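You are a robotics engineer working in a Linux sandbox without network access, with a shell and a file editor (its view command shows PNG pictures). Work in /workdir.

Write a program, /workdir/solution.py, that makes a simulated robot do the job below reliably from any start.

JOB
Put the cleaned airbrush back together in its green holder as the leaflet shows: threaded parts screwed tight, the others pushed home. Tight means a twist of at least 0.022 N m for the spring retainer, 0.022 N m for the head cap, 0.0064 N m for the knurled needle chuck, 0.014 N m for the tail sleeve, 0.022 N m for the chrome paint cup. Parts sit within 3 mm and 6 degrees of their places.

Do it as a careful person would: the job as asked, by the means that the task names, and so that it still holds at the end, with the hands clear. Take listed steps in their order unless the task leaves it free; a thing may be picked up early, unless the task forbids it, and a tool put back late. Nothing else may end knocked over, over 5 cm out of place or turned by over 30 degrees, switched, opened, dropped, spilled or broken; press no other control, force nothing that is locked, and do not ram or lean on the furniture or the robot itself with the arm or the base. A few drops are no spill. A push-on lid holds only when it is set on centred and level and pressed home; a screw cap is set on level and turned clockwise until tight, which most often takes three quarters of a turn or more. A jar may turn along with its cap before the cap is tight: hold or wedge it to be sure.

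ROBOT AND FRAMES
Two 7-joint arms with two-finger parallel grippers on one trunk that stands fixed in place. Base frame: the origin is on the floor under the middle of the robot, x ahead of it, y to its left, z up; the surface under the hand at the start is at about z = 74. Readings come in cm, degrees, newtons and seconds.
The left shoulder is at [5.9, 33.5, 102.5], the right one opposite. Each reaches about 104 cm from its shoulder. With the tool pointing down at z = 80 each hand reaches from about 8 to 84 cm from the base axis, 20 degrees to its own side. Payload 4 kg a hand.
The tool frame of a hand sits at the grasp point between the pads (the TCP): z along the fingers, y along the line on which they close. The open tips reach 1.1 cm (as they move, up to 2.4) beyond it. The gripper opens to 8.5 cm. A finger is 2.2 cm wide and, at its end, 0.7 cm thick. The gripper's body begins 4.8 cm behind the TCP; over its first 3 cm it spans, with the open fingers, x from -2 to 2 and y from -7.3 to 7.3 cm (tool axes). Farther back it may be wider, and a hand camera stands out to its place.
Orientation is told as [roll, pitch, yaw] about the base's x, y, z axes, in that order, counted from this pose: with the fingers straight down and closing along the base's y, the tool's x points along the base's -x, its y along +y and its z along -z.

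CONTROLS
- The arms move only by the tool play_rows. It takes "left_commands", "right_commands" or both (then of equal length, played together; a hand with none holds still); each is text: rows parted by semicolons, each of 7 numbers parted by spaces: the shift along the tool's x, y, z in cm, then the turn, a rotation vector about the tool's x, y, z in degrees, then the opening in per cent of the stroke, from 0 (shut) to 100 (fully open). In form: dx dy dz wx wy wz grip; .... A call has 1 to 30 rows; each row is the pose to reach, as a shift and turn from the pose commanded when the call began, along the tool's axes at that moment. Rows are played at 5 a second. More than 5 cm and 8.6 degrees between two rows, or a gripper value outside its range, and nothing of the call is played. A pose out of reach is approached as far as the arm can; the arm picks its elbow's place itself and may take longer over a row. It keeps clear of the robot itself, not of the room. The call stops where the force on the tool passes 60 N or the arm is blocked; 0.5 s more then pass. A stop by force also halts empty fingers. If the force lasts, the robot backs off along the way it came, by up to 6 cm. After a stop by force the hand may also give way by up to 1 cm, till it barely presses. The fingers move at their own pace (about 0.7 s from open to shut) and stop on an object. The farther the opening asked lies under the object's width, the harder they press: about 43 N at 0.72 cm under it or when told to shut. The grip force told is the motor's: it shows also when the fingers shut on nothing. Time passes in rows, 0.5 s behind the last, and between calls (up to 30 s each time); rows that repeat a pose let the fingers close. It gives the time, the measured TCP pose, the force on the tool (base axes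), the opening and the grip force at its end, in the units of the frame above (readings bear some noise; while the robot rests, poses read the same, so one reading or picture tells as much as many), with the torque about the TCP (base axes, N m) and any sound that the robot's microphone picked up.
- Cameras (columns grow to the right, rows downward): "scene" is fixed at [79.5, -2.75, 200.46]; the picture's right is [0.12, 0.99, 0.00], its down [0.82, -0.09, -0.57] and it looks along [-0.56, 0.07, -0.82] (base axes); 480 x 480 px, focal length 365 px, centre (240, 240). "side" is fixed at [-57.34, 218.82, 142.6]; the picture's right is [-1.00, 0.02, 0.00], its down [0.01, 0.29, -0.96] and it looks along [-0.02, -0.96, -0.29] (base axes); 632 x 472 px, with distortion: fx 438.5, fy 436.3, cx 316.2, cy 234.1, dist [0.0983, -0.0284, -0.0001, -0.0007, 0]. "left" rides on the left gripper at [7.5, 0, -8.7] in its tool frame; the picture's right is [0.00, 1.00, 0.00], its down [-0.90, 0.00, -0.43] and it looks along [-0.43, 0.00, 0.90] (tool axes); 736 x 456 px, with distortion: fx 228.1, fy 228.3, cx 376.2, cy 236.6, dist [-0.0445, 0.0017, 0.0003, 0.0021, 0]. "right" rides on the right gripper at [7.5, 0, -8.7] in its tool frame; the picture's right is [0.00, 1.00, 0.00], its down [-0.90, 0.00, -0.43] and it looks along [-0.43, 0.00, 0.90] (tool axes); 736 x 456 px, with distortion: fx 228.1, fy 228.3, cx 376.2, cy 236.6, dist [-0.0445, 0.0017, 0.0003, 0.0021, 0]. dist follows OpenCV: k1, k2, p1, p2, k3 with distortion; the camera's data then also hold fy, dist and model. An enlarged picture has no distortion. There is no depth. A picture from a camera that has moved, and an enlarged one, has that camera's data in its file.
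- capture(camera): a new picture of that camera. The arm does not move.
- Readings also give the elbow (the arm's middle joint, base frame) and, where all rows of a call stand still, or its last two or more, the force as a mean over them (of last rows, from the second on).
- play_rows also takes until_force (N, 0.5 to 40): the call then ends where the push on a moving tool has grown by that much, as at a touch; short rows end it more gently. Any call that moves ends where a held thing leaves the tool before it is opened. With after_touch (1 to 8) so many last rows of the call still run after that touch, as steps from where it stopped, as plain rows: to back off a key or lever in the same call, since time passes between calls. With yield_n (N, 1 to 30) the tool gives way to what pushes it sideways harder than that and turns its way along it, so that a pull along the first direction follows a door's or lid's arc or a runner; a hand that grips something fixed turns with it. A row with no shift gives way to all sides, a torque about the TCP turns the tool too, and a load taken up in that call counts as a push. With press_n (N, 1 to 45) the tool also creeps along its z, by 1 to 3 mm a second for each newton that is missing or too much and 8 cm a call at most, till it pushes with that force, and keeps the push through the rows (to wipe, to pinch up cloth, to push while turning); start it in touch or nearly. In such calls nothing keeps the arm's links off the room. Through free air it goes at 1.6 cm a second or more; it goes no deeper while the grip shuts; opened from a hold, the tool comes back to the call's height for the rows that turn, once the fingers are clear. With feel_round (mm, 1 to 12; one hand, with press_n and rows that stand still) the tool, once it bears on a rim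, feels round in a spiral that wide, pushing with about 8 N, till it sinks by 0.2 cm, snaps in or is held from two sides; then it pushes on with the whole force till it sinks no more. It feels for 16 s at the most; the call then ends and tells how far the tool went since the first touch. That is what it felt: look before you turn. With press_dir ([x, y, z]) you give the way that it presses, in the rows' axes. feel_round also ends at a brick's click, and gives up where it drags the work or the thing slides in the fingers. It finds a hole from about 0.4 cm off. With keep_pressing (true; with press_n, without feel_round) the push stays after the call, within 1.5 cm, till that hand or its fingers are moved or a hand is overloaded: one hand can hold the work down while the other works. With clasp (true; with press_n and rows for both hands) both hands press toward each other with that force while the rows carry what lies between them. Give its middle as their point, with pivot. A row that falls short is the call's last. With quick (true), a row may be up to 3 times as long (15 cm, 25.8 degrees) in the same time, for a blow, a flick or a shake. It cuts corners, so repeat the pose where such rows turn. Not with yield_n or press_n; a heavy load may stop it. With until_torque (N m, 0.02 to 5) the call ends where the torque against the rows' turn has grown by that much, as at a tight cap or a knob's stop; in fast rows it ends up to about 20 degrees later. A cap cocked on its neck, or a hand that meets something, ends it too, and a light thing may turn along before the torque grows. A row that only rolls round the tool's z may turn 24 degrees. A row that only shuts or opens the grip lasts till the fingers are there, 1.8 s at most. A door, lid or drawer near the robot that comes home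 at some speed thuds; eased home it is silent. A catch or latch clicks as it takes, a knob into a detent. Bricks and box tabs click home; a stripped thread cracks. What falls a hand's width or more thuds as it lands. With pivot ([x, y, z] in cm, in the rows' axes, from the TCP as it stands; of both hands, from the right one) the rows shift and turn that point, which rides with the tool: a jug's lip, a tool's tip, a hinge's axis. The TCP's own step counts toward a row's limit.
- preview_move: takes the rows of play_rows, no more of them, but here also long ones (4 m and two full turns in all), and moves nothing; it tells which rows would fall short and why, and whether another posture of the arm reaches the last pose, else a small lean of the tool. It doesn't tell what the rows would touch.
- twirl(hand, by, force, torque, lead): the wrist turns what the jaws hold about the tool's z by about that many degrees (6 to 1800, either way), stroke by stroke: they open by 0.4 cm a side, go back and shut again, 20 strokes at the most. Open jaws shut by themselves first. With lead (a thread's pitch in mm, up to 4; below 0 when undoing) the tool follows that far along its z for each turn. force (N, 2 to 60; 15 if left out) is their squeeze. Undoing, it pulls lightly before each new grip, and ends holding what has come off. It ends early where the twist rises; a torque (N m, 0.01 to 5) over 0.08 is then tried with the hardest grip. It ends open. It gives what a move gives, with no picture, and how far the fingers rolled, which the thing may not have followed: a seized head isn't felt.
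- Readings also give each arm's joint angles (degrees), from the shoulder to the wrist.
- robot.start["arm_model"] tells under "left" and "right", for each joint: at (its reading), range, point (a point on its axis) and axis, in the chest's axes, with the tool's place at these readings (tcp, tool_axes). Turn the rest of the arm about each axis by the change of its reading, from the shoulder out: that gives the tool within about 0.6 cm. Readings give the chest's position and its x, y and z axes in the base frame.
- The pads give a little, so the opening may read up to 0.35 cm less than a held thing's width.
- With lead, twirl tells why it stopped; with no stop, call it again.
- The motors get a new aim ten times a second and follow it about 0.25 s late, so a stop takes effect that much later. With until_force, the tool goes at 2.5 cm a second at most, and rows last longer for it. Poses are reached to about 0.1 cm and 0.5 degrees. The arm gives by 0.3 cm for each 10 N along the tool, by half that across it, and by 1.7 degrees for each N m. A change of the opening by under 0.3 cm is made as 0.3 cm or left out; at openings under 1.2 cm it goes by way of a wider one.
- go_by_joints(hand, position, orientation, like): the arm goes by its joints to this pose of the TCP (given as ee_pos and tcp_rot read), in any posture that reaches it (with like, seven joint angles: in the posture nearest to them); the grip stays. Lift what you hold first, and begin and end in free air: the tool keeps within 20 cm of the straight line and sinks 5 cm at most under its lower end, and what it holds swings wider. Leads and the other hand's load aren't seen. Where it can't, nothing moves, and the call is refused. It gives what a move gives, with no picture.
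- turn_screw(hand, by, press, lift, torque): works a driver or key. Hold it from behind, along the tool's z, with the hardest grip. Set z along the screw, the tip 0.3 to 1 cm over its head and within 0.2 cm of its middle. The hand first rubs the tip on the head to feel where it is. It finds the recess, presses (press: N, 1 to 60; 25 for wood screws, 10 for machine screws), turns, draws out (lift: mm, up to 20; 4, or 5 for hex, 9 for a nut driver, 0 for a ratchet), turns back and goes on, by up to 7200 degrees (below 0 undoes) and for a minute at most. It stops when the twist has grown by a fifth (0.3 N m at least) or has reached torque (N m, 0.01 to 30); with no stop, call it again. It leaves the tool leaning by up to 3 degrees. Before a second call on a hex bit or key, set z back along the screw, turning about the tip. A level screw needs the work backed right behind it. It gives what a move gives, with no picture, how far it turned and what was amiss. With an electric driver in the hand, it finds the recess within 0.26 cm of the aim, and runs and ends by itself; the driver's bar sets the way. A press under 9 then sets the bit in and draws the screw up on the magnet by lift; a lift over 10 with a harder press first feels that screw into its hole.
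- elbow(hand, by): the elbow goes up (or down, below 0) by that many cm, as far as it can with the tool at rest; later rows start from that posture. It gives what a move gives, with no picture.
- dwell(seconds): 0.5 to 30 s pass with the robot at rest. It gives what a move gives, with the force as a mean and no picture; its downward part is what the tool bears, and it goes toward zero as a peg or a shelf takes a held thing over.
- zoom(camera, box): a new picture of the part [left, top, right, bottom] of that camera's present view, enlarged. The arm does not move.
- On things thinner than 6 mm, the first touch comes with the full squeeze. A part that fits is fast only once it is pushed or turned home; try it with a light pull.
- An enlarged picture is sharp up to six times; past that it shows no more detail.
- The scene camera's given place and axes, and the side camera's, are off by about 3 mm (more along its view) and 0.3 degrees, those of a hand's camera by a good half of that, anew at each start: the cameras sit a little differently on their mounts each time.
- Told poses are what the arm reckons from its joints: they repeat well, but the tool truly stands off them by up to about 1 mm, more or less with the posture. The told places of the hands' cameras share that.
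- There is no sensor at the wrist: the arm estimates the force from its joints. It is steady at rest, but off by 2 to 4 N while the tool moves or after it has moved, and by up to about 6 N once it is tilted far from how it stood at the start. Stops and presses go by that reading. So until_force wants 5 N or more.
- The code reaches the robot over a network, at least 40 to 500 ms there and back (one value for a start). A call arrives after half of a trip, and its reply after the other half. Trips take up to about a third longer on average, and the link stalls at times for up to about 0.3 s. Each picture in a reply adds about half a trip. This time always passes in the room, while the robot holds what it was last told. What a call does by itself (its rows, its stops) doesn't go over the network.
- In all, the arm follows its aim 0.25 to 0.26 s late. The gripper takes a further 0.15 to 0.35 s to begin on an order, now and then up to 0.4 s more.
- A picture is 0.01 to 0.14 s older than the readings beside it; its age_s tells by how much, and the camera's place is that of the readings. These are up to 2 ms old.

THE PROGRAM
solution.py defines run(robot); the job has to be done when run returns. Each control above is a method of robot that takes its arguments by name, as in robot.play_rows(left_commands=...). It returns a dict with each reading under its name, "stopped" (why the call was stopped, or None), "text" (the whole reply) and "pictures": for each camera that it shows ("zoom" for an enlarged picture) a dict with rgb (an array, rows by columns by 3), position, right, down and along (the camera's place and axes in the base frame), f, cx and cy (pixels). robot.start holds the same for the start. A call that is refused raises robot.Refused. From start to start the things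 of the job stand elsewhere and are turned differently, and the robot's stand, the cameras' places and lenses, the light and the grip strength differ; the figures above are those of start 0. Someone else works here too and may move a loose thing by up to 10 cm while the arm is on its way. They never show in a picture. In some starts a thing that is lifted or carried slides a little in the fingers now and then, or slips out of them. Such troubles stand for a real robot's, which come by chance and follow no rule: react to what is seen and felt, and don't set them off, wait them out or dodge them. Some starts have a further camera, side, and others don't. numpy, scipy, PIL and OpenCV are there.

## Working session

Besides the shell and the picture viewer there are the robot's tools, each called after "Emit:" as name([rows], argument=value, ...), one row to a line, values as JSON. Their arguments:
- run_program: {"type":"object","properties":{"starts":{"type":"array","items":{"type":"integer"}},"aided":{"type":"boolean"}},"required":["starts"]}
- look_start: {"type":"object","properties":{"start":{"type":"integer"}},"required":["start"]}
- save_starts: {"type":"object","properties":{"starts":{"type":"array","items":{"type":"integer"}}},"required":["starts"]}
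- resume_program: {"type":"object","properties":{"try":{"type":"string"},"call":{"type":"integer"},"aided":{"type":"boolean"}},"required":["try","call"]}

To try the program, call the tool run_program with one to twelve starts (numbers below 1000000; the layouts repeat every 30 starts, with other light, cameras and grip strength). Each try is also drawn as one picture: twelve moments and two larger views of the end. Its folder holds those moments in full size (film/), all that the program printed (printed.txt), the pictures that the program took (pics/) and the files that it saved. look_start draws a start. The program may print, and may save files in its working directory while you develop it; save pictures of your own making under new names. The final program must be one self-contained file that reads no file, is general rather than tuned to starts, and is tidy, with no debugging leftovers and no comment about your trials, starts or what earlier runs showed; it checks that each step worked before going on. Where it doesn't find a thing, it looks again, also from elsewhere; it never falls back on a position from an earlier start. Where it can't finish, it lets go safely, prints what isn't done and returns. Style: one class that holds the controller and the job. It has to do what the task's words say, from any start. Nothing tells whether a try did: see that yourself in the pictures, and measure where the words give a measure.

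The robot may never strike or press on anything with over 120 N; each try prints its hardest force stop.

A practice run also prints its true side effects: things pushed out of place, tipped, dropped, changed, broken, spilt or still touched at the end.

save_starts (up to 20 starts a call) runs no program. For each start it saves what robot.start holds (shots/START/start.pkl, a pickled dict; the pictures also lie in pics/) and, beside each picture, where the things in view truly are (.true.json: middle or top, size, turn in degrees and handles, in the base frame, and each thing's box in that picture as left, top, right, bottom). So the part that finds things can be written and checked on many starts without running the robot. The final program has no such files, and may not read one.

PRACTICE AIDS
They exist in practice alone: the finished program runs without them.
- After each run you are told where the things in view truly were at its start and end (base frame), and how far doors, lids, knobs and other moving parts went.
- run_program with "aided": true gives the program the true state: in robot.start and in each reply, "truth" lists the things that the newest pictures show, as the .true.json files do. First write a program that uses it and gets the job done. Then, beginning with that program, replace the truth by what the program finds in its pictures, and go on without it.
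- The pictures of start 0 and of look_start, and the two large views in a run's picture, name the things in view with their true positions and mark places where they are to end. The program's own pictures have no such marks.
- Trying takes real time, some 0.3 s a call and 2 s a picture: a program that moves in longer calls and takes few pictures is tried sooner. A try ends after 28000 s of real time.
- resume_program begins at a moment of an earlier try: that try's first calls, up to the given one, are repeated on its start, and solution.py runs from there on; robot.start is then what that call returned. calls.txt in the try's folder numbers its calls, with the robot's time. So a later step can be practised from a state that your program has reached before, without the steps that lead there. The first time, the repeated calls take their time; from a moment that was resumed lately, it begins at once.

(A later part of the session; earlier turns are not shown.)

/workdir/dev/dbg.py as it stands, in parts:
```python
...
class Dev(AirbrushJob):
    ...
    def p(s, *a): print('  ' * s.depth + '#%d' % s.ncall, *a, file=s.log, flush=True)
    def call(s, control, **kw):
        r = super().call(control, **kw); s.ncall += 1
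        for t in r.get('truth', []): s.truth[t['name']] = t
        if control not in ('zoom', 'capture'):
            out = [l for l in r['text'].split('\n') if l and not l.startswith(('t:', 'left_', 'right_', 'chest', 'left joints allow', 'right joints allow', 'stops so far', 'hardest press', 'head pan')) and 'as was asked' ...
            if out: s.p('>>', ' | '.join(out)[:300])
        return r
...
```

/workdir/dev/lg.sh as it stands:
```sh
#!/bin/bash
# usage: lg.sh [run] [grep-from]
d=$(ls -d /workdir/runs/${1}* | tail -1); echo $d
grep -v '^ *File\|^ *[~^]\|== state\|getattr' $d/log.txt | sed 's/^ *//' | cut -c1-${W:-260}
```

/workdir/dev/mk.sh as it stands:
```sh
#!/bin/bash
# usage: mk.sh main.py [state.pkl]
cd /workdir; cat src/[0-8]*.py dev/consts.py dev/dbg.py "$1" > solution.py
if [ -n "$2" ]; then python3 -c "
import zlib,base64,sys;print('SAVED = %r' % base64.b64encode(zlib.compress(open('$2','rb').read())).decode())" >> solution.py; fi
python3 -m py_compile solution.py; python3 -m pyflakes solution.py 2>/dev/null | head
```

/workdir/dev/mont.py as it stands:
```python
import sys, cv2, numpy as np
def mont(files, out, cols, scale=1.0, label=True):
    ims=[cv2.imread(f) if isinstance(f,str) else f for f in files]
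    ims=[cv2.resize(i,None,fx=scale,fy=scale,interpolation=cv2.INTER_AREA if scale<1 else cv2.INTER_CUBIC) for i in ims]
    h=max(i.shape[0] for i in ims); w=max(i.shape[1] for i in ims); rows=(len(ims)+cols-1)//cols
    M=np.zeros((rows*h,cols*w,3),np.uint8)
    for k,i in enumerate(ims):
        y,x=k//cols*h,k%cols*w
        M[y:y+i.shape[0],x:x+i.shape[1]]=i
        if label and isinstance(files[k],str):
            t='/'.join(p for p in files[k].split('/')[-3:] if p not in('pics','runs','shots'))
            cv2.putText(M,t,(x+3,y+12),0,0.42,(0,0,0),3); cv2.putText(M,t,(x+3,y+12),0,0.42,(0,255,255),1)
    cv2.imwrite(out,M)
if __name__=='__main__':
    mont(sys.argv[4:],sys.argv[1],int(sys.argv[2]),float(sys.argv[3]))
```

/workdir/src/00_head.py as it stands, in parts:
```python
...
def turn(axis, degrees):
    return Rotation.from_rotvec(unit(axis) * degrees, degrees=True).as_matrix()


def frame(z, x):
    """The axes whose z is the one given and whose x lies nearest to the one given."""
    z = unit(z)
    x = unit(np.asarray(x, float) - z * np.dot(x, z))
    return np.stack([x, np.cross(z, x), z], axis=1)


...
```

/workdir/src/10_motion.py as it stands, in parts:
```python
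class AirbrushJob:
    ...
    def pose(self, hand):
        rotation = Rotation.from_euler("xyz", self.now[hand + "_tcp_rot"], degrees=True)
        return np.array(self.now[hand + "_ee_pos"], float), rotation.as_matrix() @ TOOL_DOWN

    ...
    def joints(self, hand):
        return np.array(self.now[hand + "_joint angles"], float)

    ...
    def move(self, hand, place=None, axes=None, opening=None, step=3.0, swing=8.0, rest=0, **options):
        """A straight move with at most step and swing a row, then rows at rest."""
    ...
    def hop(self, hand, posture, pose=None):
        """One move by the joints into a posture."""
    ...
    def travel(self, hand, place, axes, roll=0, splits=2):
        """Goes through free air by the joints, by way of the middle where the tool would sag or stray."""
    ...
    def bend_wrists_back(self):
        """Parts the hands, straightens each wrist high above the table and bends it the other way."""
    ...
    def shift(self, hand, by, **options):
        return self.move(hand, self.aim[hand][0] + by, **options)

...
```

Emit:
run_program(starts=[7,0,3,4], aided=true)

```text
start 7: the program ran to its end; ended at 94 s after 22 calls; force stops 0; side effects: none; picture: runs/051_start7/film.png
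truly, at the start (base frame, cm): airbrush holder middle [43.0, -11.5, 78.5], turned -90.0 degrees; bare airbrush barrel middle [32.7, -11.8, 75.5], turned 0.0 degrees; return spring middle [46.5, -23.0, 77.0], turned -90.0 degrees; trigger button middle [32.5, -23.0, 77.1], turned -90.0 degrees; needle tube middle [39.5, -23.0, 77.1], turned -90.0 degrees; spring retainer middle [32.5, -30.0, 76.9], turned -90.0 degrees; brass nozzle middle [36.0, 0.0, 77.3], turned -90.0 degrees; head cap middle [44.0, 0.0, 77.2], turned -90.0 degrees; long needle middle [39.5, -36.9, 80.8], turned -90.0 degrees; knurled needle chuck middle [39.5, -30.0, 77.1], turned -90.0 degrees; tail sleeve middle [46.5, -30.0, 77.7], turned -90.0 degrees; chrome paint cup middle [41.3, 6.8, 76.0], turned 75.0 degrees; paint cup lid middle [53.5, -14.4, 75.8], turned -143.0 degrees; airbrush board middle [42.0, -11.5, 76.7], turned -90.0 degrees; airbrush leaflet middle [70.2, -2.8, 87.3], turned -98.0 degrees; orange t-shirt middle [67.3, -65.2, 77.6], its own corners (two of the hem, then the upper outer ends) [[67.8, -73.1, 74.5], [66.9, -65.9, 74.5], [77.1, -60.2, 74.5], [59.6, -70.7, 74.5]], the middle of its top edge [69.6, -56.8, 74.9], 21% lying open
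truly, at the end (base frame, cm): airbrush holder middle [43.0, -11.5, 78.5], turned -90.0 degrees; bare airbrush barrel middle [32.7, -11.8, 75.5], turned 0.0 degrees; return spring middle [46.5, -23.0, 77.0], turned -90.0 degrees; trigger button middle [32.5, -23.0, 77.1], turned -90.0 degrees; needle tube middle [39.5, -23.0, 77.1], turned -90.0 degrees; spring retainer middle [32.5, -30.0, 76.9], turned -90.0 degrees; brass nozzle middle [36.0, 0.0, 77.3], turned -90.0 degrees; head cap middle [44.0, 0.0, 77.2], turned -90.0 degrees; long needle middle [39.5, -36.9, 80.8], turned -90.0 degrees; knurled needle chuck middle [39.5, -30.0, 77.1], turned -90.0 degrees; tail sleeve middle [46.5, -30.0, 77.7], turned -90.0 degrees; chrome paint cup middle [41.3, 6.8, 76.0], turned 75.0 degrees; paint cup lid middle [53.5, -14.4, 75.8], turned -143.0 degrees; airbrush board middle [42.0, -11.5, 76.7], turned -90.0 degrees; airbrush leaflet middle [70.2, -2.8, 87.3], turned -98.0 degrees; orange t-shirt middle [67.3, -65.2, 77.6], its own corners (two of the hem, then the upper outer ends) [[67.8, -73.1, 74.5], [66.9, -65.9, 74.5], [77.1, -60.2, 74.5], [59.6, -70.7, 74.5]], the middle of its top edge [69.6, -56.8, 74.9], 21% lying open
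t0 34266
[-18.8  60.9  -6.3 140.6 102.9 -79.5  19.3] [40.59, -45.41, 122.99]
[-54.2  83.8 -55.9 139.4 116.  -26.1  -2.7] [29.78, -67.4, 107.51]
hop [-22.  33.   0. 123. 130. -82.  -4.] [ 33.4  -18.88  96.91] [-0.2   0.9  -0.39] [ 27.66 -41.84 137.77]
hop [-13.  22.  12. 105. 149. -89.  -3.] [ 36.27 -29.75  99.91] [-0.26  0.61 -0.75] [ 21.7 -37.  141.5]
hop [ 23.  27.  76.  90. 154. -84.  54.] [ 42.  -51.5 105.9] [ 0.  0. -1.] [ 23.76 -26.1  140.09]
t1 34344 93.8

start 0: the program crashed; ended at 77 s after 16 calls; force stops 0; side effects: none; picture: runs/051_start0/film.png
truly, at the start (base frame, cm): airbrush holder middle [44.7, -6.0, 78.5], turned -172.0 degrees; bare airbrush barrel middle [32.7, -6.8, 75.5], turned 0.0 degrees; return spring middle [46.5, -18.0, 77.0], turned -90.0 degrees; trigger button middle [32.5, -18.0, 77.1], turned -90.0 degrees; needle tube middle [39.5, -18.0, 77.1], turned -90.0 degrees; spring retainer middle [32.5, -25.0, 76.9], turned -90.0 degrees; brass nozzle middle [36.0, 5.0, 77.3], turned -90.0 degrees; head cap middle [44.0, 5.0, 77.2], turned -90.0 degrees; long needle middle [39.5, -31.9, 80.8], turned -90.0 degrees; knurled needle chuck middle [39.5, -25.0, 77.1], turned -90.0 degrees; tail sleeve middle [46.5, -25.0, 77.7], turned -90.0 degrees; chrome paint cup middle [27.1, -8.5, 75.4], turned -174.0 degrees; paint cup lid middle [30.4, 20.1, 75.8], turned -154.0 degrees; airbrush leaflet middle [69.0, -12.2, 87.3], turned -87.0 degrees; orange t-shirt middle [67.3, -60.2, 77.6], its own corners (two of the hem, then the upper outer ends) [[67.8, -68.1, 74.5], [66.9, -60.9, 74.5], [77.1, -55.2, 74.5], [59.6, -65.7, 74.5]], the middle of its top edge [69.6, -51.8, 74.9], 21% lying open; shirt basket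 middle [68.2, -60.5, 77.5], turned 0.0 degrees
truly, at the end (base frame, cm): airbrush holder middle [44.7, -6.0, 78.5], turned -172.0 degrees; bare airbrush barrel middle [32.7, -6.8, 75.5], turned 0.0 degrees; return spring middle [46.5, -18.0, 77.0], turned -90.0 degrees; trigger button middle [32.5, -18.0, 77.1], turned -90.0 degrees; needle tube middle [39.5, -18.0, 77.1], turned -90.0 degrees; spring retainer middle [32.5, -25.0, 76.9], turned -90.0 degrees; brass nozzle middle [36.0, 5.0, 77.3], turned -90.0 degrees; head cap middle [44.0, 5.0, 77.2], turned -90.0 degrees; long needle middle [39.5, -31.9, 80.8], turned -90.0 degrees; knurled needle chuck middle [39.5, -25.0, 77.1], turned -90.0 degrees; tail sleeve middle [46.5, -25.0, 77.7], turned -90.0 degrees; chrome paint cup middle [27.1, -8.5, 75.4], turned -174.0 degrees; paint cup lid middle [30.4, 20.1, 75.8], turned -154.0 degrees; airbrush board middle [42.0, -6.5, 76.7], turned -90.0 degrees; airbrush leaflet middle [69.0, -12.2, 87.3], turned -87.0 degrees
t0 34266
[-19.5  60.6  -7.2 140.7 102.8 -78.5  19.1] [40.28, -45.79, 123.2]
Traceback (most recent call last):
  File "solution.py", line 1632, in run
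    for r in (40, -40): j.move(R, axes=frame(Y, Z) @ turn(Z, r), swing=20)
                        ~~~~~~^^^^^^^^^^^^^^^^^^^^^^^^^^^^^^^^^^^^^^^^^^^^
  File "solution.py", line 458, in move
    return self.play(hand, poses, opening, **options)
           ~~~~~~~~~^^^^^^^^^^^^^^^^^^^^^^^^^^^^^^^^^
  File "solution.py", line 444, in play
    raise Trouble(reply["stopped"])
<run_path>.Trouble: stopped in row 5 (right hand): the arm was blocked (upper arm on something outside); the commanded pose is now the measured one

start 3: the program crashed; ended at 90 s after 14 calls; force stops 0; side effects: none; picture: runs/051_start3/film.png
truly, at the start (base frame, cm): airbrush holder middle [46.3, 8.5, 78.5], turned 168.0 degrees; bare airbrush barrel middle [32.7, 8.2, 75.5], turned 0.0 degrees; return spring middle [46.5, -3.0, 77.0], turned -90.0 degrees; trigger button middle [32.5, -3.0, 77.1], turned -90.0 degrees; needle tube middle [39.5, -3.0, 77.1], turned -90.0 degrees; spring retainer middle [32.5, -10.0, 76.9], turned -90.0 degrees; head cap middle [44.0, 20.0, 77.2], turned -90.0 degrees; long needle middle [39.4, -16.9, 80.8], turned -90.0 degrees; knurled needle chuck middle [39.5, -10.0, 77.1], turned -90.0 degrees; tail sleeve middle [46.5, -10.0, 77.7], turned -90.0 degrees; chrome paint cup middle [29.6, 1.4, 76.0], turned 19.0 degrees; paint cup lid middle [25.8, 16.4, 75.4], turned -92.0 degrees; airbrush board middle [42.0, 8.5, 76.7], turned -90.0 degrees; airbrush leaflet middle [70.4, 7.6, 87.3], turned -90.0 degrees
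truly, at the end (base frame, cm): airbrush holder middle [46.3, 8.5, 78.5], turned 168.0 degrees; bare airbrush barrel middle [32.7, 8.2, 75.5], turned 0.0 degrees; return spring middle [46.5, -3.0, 77.0], turned -90.0 degrees; trigger button middle [32.5, -3.0, 77.1], turned -90.0 degrees; needle tube middle [39.5, -3.0, 77.1], turned -90.0 degrees; spring retainer middle [32.5, -10.0, 76.9], turned -90.0 degrees; head cap middle [44.0, 20.0, 77.2], turned -90.0 degrees; long needle middle [39.4, -16.9, 80.8], turned -90.0 degrees; knurled needle chuck middle [39.5, -10.0, 77.1], turned -90.0 degrees; tail sleeve middle [46.5, -10.0, 77.7], turned -90.0 degrees; chrome paint cup middle [29.6, 1.4, 76.0], turned 19.0 degrees; paint cup lid middle [25.8, 16.4, 75.4], turned -92.0 degrees; airbrush board middle [42.0, 8.5, 76.7], turned -90.0 degrees; airbrush leaflet middle [70.4, 7.6, 87.3], turned -90.0 degrees
t0 34266
[-19.7  60.8  -7.3 140.7 102.8 -78.4  19.2] [40.4, -45.91, 123.08]
Traceback (most recent call last):
  File "solution.py", line 1632, in run
    for r in (40, -40): j.move(R, axes=frame(Y, Z) @ turn(Z, r), swing=20)
                        ~~~~~~^^^^^^^^^^^^^^^^^^^^^^^^^^^^^^^^^^^^^^^^^^^^
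  File "solution.py", line 458, in move
    return self.play(hand, poses, opening, **options)
           ~~~~~~~~~^^^^^^^^^^^^^^^^^^^^^^^^^^^^^^^^^
  File "solution.py", line 444, in play
    raise Trouble(reply["stopped"])
<run_path>.Trouble: stopped in row 4 (right hand): the arm was blocked (upper arm on something outside); the commanded pose is now the measured one

start 4: the program crashed; ended at 95 s after 16 calls; force stops 0; side effects: none; picture: runs/051_start4/film.png
truly, at the start (base frame, cm): airbrush holder middle [47.1, -6.1, 78.5], turned 28.0 degrees; bare airbrush barrel middle [32.7, -6.8, 75.5], turned 0.0 degrees; return spring middle [46.5, -18.0, 77.0], turned -90.0 degrees; trigger button middle [32.5, -18.0, 77.1], turned -90.0 degrees; needle tube middle [39.5, -18.0, 77.1], turned -90.0 degrees; spring retainer middle [32.5, -25.0, 76.9], turned -90.0 degrees; brass nozzle middle [36.0, 5.0, 77.3], turned -90.0 degrees; head cap middle [44.0, 5.0, 77.2], turned -90.0 degrees; long needle middle [39.5, -31.9, 80.8], turned -90.0 degrees; knurled needle chuck middle [39.5, -25.0, 77.1], turned -90.0 degrees; tail sleeve middle [46.5, -25.0, 77.7], turned -90.0 degrees; chrome paint cup middle [29.7, 16.6, 76.0], turned 140.0 degrees; paint cup lid middle [25.0, 8.0, 75.0], turned 67.0 degrees; airbrush board middle [42.0, -6.5, 76.7], turned -90.0 degrees; airbrush leaflet middle [71.1, -7.5, 87.3], turned -83.0 degrees
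truly, at the end (base frame, cm): airbrush holder middle [47.1, -6.1, 78.5], turned 28.0 degrees; bare airbrush barrel middle [32.7, -6.8, 75.5], turned 0.0 degrees; return spring middle [46.5, -18.0, 77.0], turned -90.0 degrees; trigger button middle [32.5, -18.0, 77.1], turned -90.0 degrees; needle tube middle [39.5, -18.0, 77.1], turned -90.0 degrees; spring retainer middle [32.5, -25.0, 76.9], turned -90.0 degrees; brass nozzle middle [36.0, 5.0, 77.3], turned -90.0 degrees; head cap middle [44.0, 5.0, 77.2], turned -90.0 degrees; long needle middle [39.5, -31.9, 80.8], turned -90.0 degrees; knurled needle chuck middle [39.5, -25.0, 77.1], turned -90.0 degrees; tail sleeve middle [46.5, -25.0, 77.7], turned -90.0 degrees; chrome paint cup middle [29.7, 16.6, 76.0], turned 140.0 degrees; paint cup lid middle [25.0, 8.0, 75.0], turned 67.0 degrees; airbrush board middle [42.0, -6.5, 76.7], turned -90.0 degrees; airbrush leaflet middle [71.1, -7.5, 87.3], turned -83.0 degrees
t0 34266
[-19.6  60.7  -7.2 140.6 102.9 -78.5  19.1] [40.38, -45.8, 123.1]
Traceback (most recent call last):
  File "solution.py", line 1632, in run
    for r in (40, -40): j.move(R, axes=frame(Y, Z) @ turn(Z, r), swing=20)
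                        ~~~~~~^^^^^^^^^^^^^^^^^^^^^^^^^^^^^^^^^^^^^^^^^^^^
  File "solution.py", line 458, in move
    return self.play(hand, poses, opening, **options)
           ~~~~~~~~~^^^^^^^^^^^^^^^^^^^^^^^^^^^^^^^^^
  File "solution.py", line 444, in play
    raise Trouble(reply["stopped"])
<run_path>.Trouble: stopped in row 5 (right hand): the arm was blocked (upper arm on something outside); the commanded pose is now the measured one
```

```bash
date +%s | cut -c6-
```

```text
34352
```

```bash
cd /workdir; cat > dev/t.py <<'E'
def run(robot):
    j = Dev(robot)
    j.bend_wrists_back()
    A = frame(Y, Z); P = np.array([30.5, -4, 88])
    def s(tag): j.p(tag, j.now['t'], j.joints(R).round(), j.now['right_elbow'], j.now['right_ee_pos'], j.now['right_tcp_rot'])
    def again(): j.travel(R, P, A); s('travel')
    try:
        j.travel(R, P + 6 * Z, A); again()
        j.move(R, rest=20); s('rest')
        for k in range(3): j.shift(R, 1 * Y, step=0.1, rest=2); j.shift(R, -1 * Y, step=0.1, rest=2); s('small')
        again()
        j.move(R, axes=A @ turn(Z, -40), swing=20); s('-40')
        j.move(R, axes=A @ turn(Z, 40), swing=20); s('+40')
        j.move(R, axes=A, swing=20); s('0')
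        j.call('elbow', hand=R, by=3); s('elbow 3')
        j.call('elbow', hand=R, by=10); s('elbow 10')
        again()
        j.move(R, axes=A @ turn(Z, -40), swing=8); s('slow -40')
        j.move(R, axes=A @ turn(Z, 40), swing=8); s('slow +40')
        again()
        for k in range(3):
            j.move(R, axes=A @ turn(Z, -42), swing=22, opening=1.0); s('-42')
            r = j.call('twirl', hand=R, by=84, force=12, torque=0.04, lead=0.7); j.aim[R] = j.pose(R); s('twirl')
        again()
        j.hop(R, j.joints(R) + [0, 0, 0, 0, 0, 0, 40], (P, A @ turn(Z, 40))); s('hop')
    except Exception: j.p(traceback.format_exc())
E
dev/mk.sh dev/t.py
```

```text
(no output)
```

Emit:
run_program(starts=[7], aided=true)

```text
start 7: the program ran to its end; ended at 126 s after 36 calls; force stops 0; side effects: none; picture: runs/052_start7/film.png
truly, at the start (base frame, cm): airbrush holder middle [43.0, -11.5, 78.5], turned -90.0 degrees; bare airbrush barrel middle [32.7, -11.8, 75.5], turned 0.0 degrees; return spring middle [46.5, -23.0, 77.0], turned -90.0 degrees; trigger button middle [32.5, -23.0, 77.1], turned -90.0 degrees; needle tube middle [39.5, -23.0, 77.1], turned -90.0 degrees; spring retainer middle [32.5, -30.0, 76.9], turned -90.0 degrees; brass nozzle middle [36.0, 0.0, 77.3], turned -90.0 degrees; head cap middle [44.0, 0.0, 77.2], turned -90.0 degrees; long needle middle [39.5, -36.9, 80.8], turned -90.0 degrees; knurled needle chuck middle [39.5, -30.0, 77.1], turned -90.0 degrees; tail sleeve middle [46.5, -30.0, 77.7], turned -90.0 degrees; chrome paint cup middle [41.3, 6.8, 76.0], turned 75.0 degrees; paint cup lid middle [53.5, -14.4, 75.8], turned -143.0 degrees; airbrush board middle [42.0, -11.5, 76.7], turned -90.0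 degrees; airbrush leaflet middle [70.2, -2.8, 87.3], turned -98.0 degrees; orange t-shirt middle [67.3, -65.2, 77.6], its own corners (two of the hem, then the upper outer ends) [[67.8, -73.1, 74.5], [66.9, -65.9, 74.5], [77.1, -60.2, 74.5], [59.6, -70.7, 74.5]], the middle of its top edge [69.6, -56.8, 74.9], 21% lying open
truly, at the end (base frame, cm): airbrush holder middle [43.0, -11.5, 78.5], turned -90.0 degrees; bare airbrush barrel middle [32.7, -11.8, 75.5], turned 0.0 degrees; return spring middle [46.5, -23.0, 77.0], turned -90.0 degrees; trigger button middle [32.5, -23.0, 77.1], turned -90.0 degrees; needle tube middle [39.5, -23.0, 77.1], turned -90.0 degrees; spring retainer middle [32.5, -30.0, 76.9], turned -90.0 degrees; brass nozzle middle [36.0, 0.0, 77.3], turned -90.0 degrees; head cap middle [44.0, 0.0, 77.2], turned -90.0 degrees; long needle middle [39.5, -36.9, 80.8], turned -90.0 degrees; knurled needle chuck middle [39.5, -30.0, 77.1], turned -90.0 degrees; tail sleeve middle [46.5, -30.0, 77.7], turned -90.0 degrees; chrome paint cup middle [41.3, 6.8, 76.0], turned 75.0 degrees; paint cup lid middle [53.5, -14.4, 75.8], turned -143.0 degrees; airbrush board middle [42.0, -11.5, 76.7], turned -90.0 degrees; airbrush leaflet middle [70.2, -2.8, 87.3], turned -98.0 degrees
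```

```bash
cd /workdir; dev/lg.sh; python3 - <<'E'
import sys,glob,cv2
sys.path.insert(0,'/workdir/dev')
from mont import mont
mont([cv2.imread(sorted(glob.glob(f'/workdir/runs/051_start{s}/film/*.png'))[-1]) for s in (0,3,4)],'/workdir/v/a.png',3)
E
```

```text
/workdir/runs/052_start7
#11 travel 64.5 [-11.  73.  -7. 137.  94. -80.  28.] [45.31, -41.11, 114.99] [30.51, -3.98, 87.99] [-113.5, 90.0, 156.7]
#12 rest 69.5 [-11.  73.  -7. 137.  94. -80.  28.] [45.3, -41.1, 115.2] [30.5, -3.97, 88.02] [-17.7, 90.0, -107.6]
#14 small 75.8 [-11.  73.  -7. 137.  94. -80.  29.] [45.31, -40.99, 115.1] [30.49, -3.98, 88.0] [-14.1, 90.0, -104.0]
#16 small 82.2 [-11.  73.  -7. 137.  94. -80.  29.] [45.29, -41.07, 115.11] [30.46, -3.98, 88.0] [-17.5, 90.0, -107.4]
#18 small 88.6 [-10.  72.  -7. 137.  94. -80.  28.] [45.29, -40.92, 115.19] [30.54, -3.96, 87.98] [-8.6, 90.0, -98.5]
#19 travel 89.5 [-10.  72.  -7. 137.  94. -80.  28.] [45.29, -40.92, 115.19] [30.53, -3.96, 87.97] [-18.1, 90.0, -108.0]
#20 -40 91.0 [-26.  78. -24. 137.  95. -60.  68.] [42.71, -51.31, 111.9] [30.53, -4.06, 88.02] [90.1, 50.0, -0.2]
#21 +40 93.2 [-22.  76. -20. 137.  96. -65. -13.] [43.51, -48.91, 112.99] [30.49, -4.04, 87.98] [-90.0, 49.8, -179.8]
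#22 0 94.6 [-38.  86. -40. 136.  98. -40.  24.] [38.51, -59.51, 105.79] [30.49, -3.99, 87.97] [162.0, 90.0, 72.1]
#23 elbow 3 96.1 [-32.  81. -32. 136.  97. -50.  26.] [40.8, -55.6, 109.28] [30.47, -3.99, 87.99] [-125.0, 90.0, 145.1]
#24 >> right hand out of reach, approached as far as the arm can: row 1
#24 elbow 10 98.3 [-10.  73.  -6. 137.  95. -80.  28.] [45.39, -40.71, 115.11] [30.48, -4.02, 88.02] [-132.4, 90.0, 137.8]
#25 travel 99.3 [-10.  73.  -6. 137.  95. -80.  28.] [45.41, -40.79, 115.09] [30.5, -4.04, 88.01] [-140.8, 90.0, 129.4]
#26 slow -40 101.0 [-12.  73.  -8. 137.  94. -79.  68.] [45.19, -41.61, 115.09] [30.5, -4.06, 88.03] [89.9, 50.0, 0.0]
#27 slow +40 104.0 [-10.  73.  -6. 137.  95. -81. -12.] [45.49, -40.32, 115.09] [30.54, -4.03, 87.97] [-90.2, 49.7, 180.0]
#28 travel 107.0 [-11.  72.  -7. 137.  94. -80.  28.] [45.31, -40.91, 115.2] [30.52, -3.99, 87.99] [-52.0, 89.8, -141.8]
#29 -42 109.0 [-28.  79. -27. 136.  96. -56.  68.] [42.01, -52.99, 111.0] [30.53, -3.99, 88.04] [90.2, 47.9, 0.3]
#30 >> fingers rolled: 0.0 | strokes: 0 | stopped: the jaws are shut, and hold nothing
#30 twirl 111.6 [-28.  79. -27. 136.  96. -56.  68.] [42.01, -52.99, 111.0] [30.53, -3.99, 88.04] [90.2, 48.0, 0.3]
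#31 -42 113.1 [-28.  79. -27. 136.  96. -56.  68.] [42.01, -52.99, 111.0] [30.53, -3.99, 88.04] [90.2, 48.0, 0.3]
#32 >> fingers rolled: 0.0 | strokes: 0 | stopped: the jaws are shut, and hold nothing
#32 twirl 115.7 [-28.  79. -27. 137.  95. -56.  69.] [41.99, -52.99, 111.09] [30.55, -3.98, 88.01] [89.7, 48.0, -0.5]
#33 -42 117.1 [-28.  79. -27. 136.  96. -56.  68.] [42.0, -53.01, 111.0] [30.52, -3.99, 88.02] [90.2, 47.9, 0.3]
#34 >> fingers rolled: 0.0 | strokes: 0 | stopped: the jaws are shut, and hold nothing
#34 twirl 119.7 [-28.  79. -27. 136.  96. -56.  68.] [42.0, -53.01, 111.0] [30.52, -3.99, 88.01] [90.2, 47.9, 0.3]
#35 travel 122.7 [-11.  73.  -7. 137.  94. -80.  29.] [45.39, -40.9, 115.12] [30.53, -3.93, 87.98] [-68.9, 89.9, -158.9]
#36 hop 125.7 [-23.  76. -21. 137.  95. -64. -13.] [43.39, -49.3, 112.81] [30.54, -3.96, 88.04] [-90.0, 49.8, 179.9]
```

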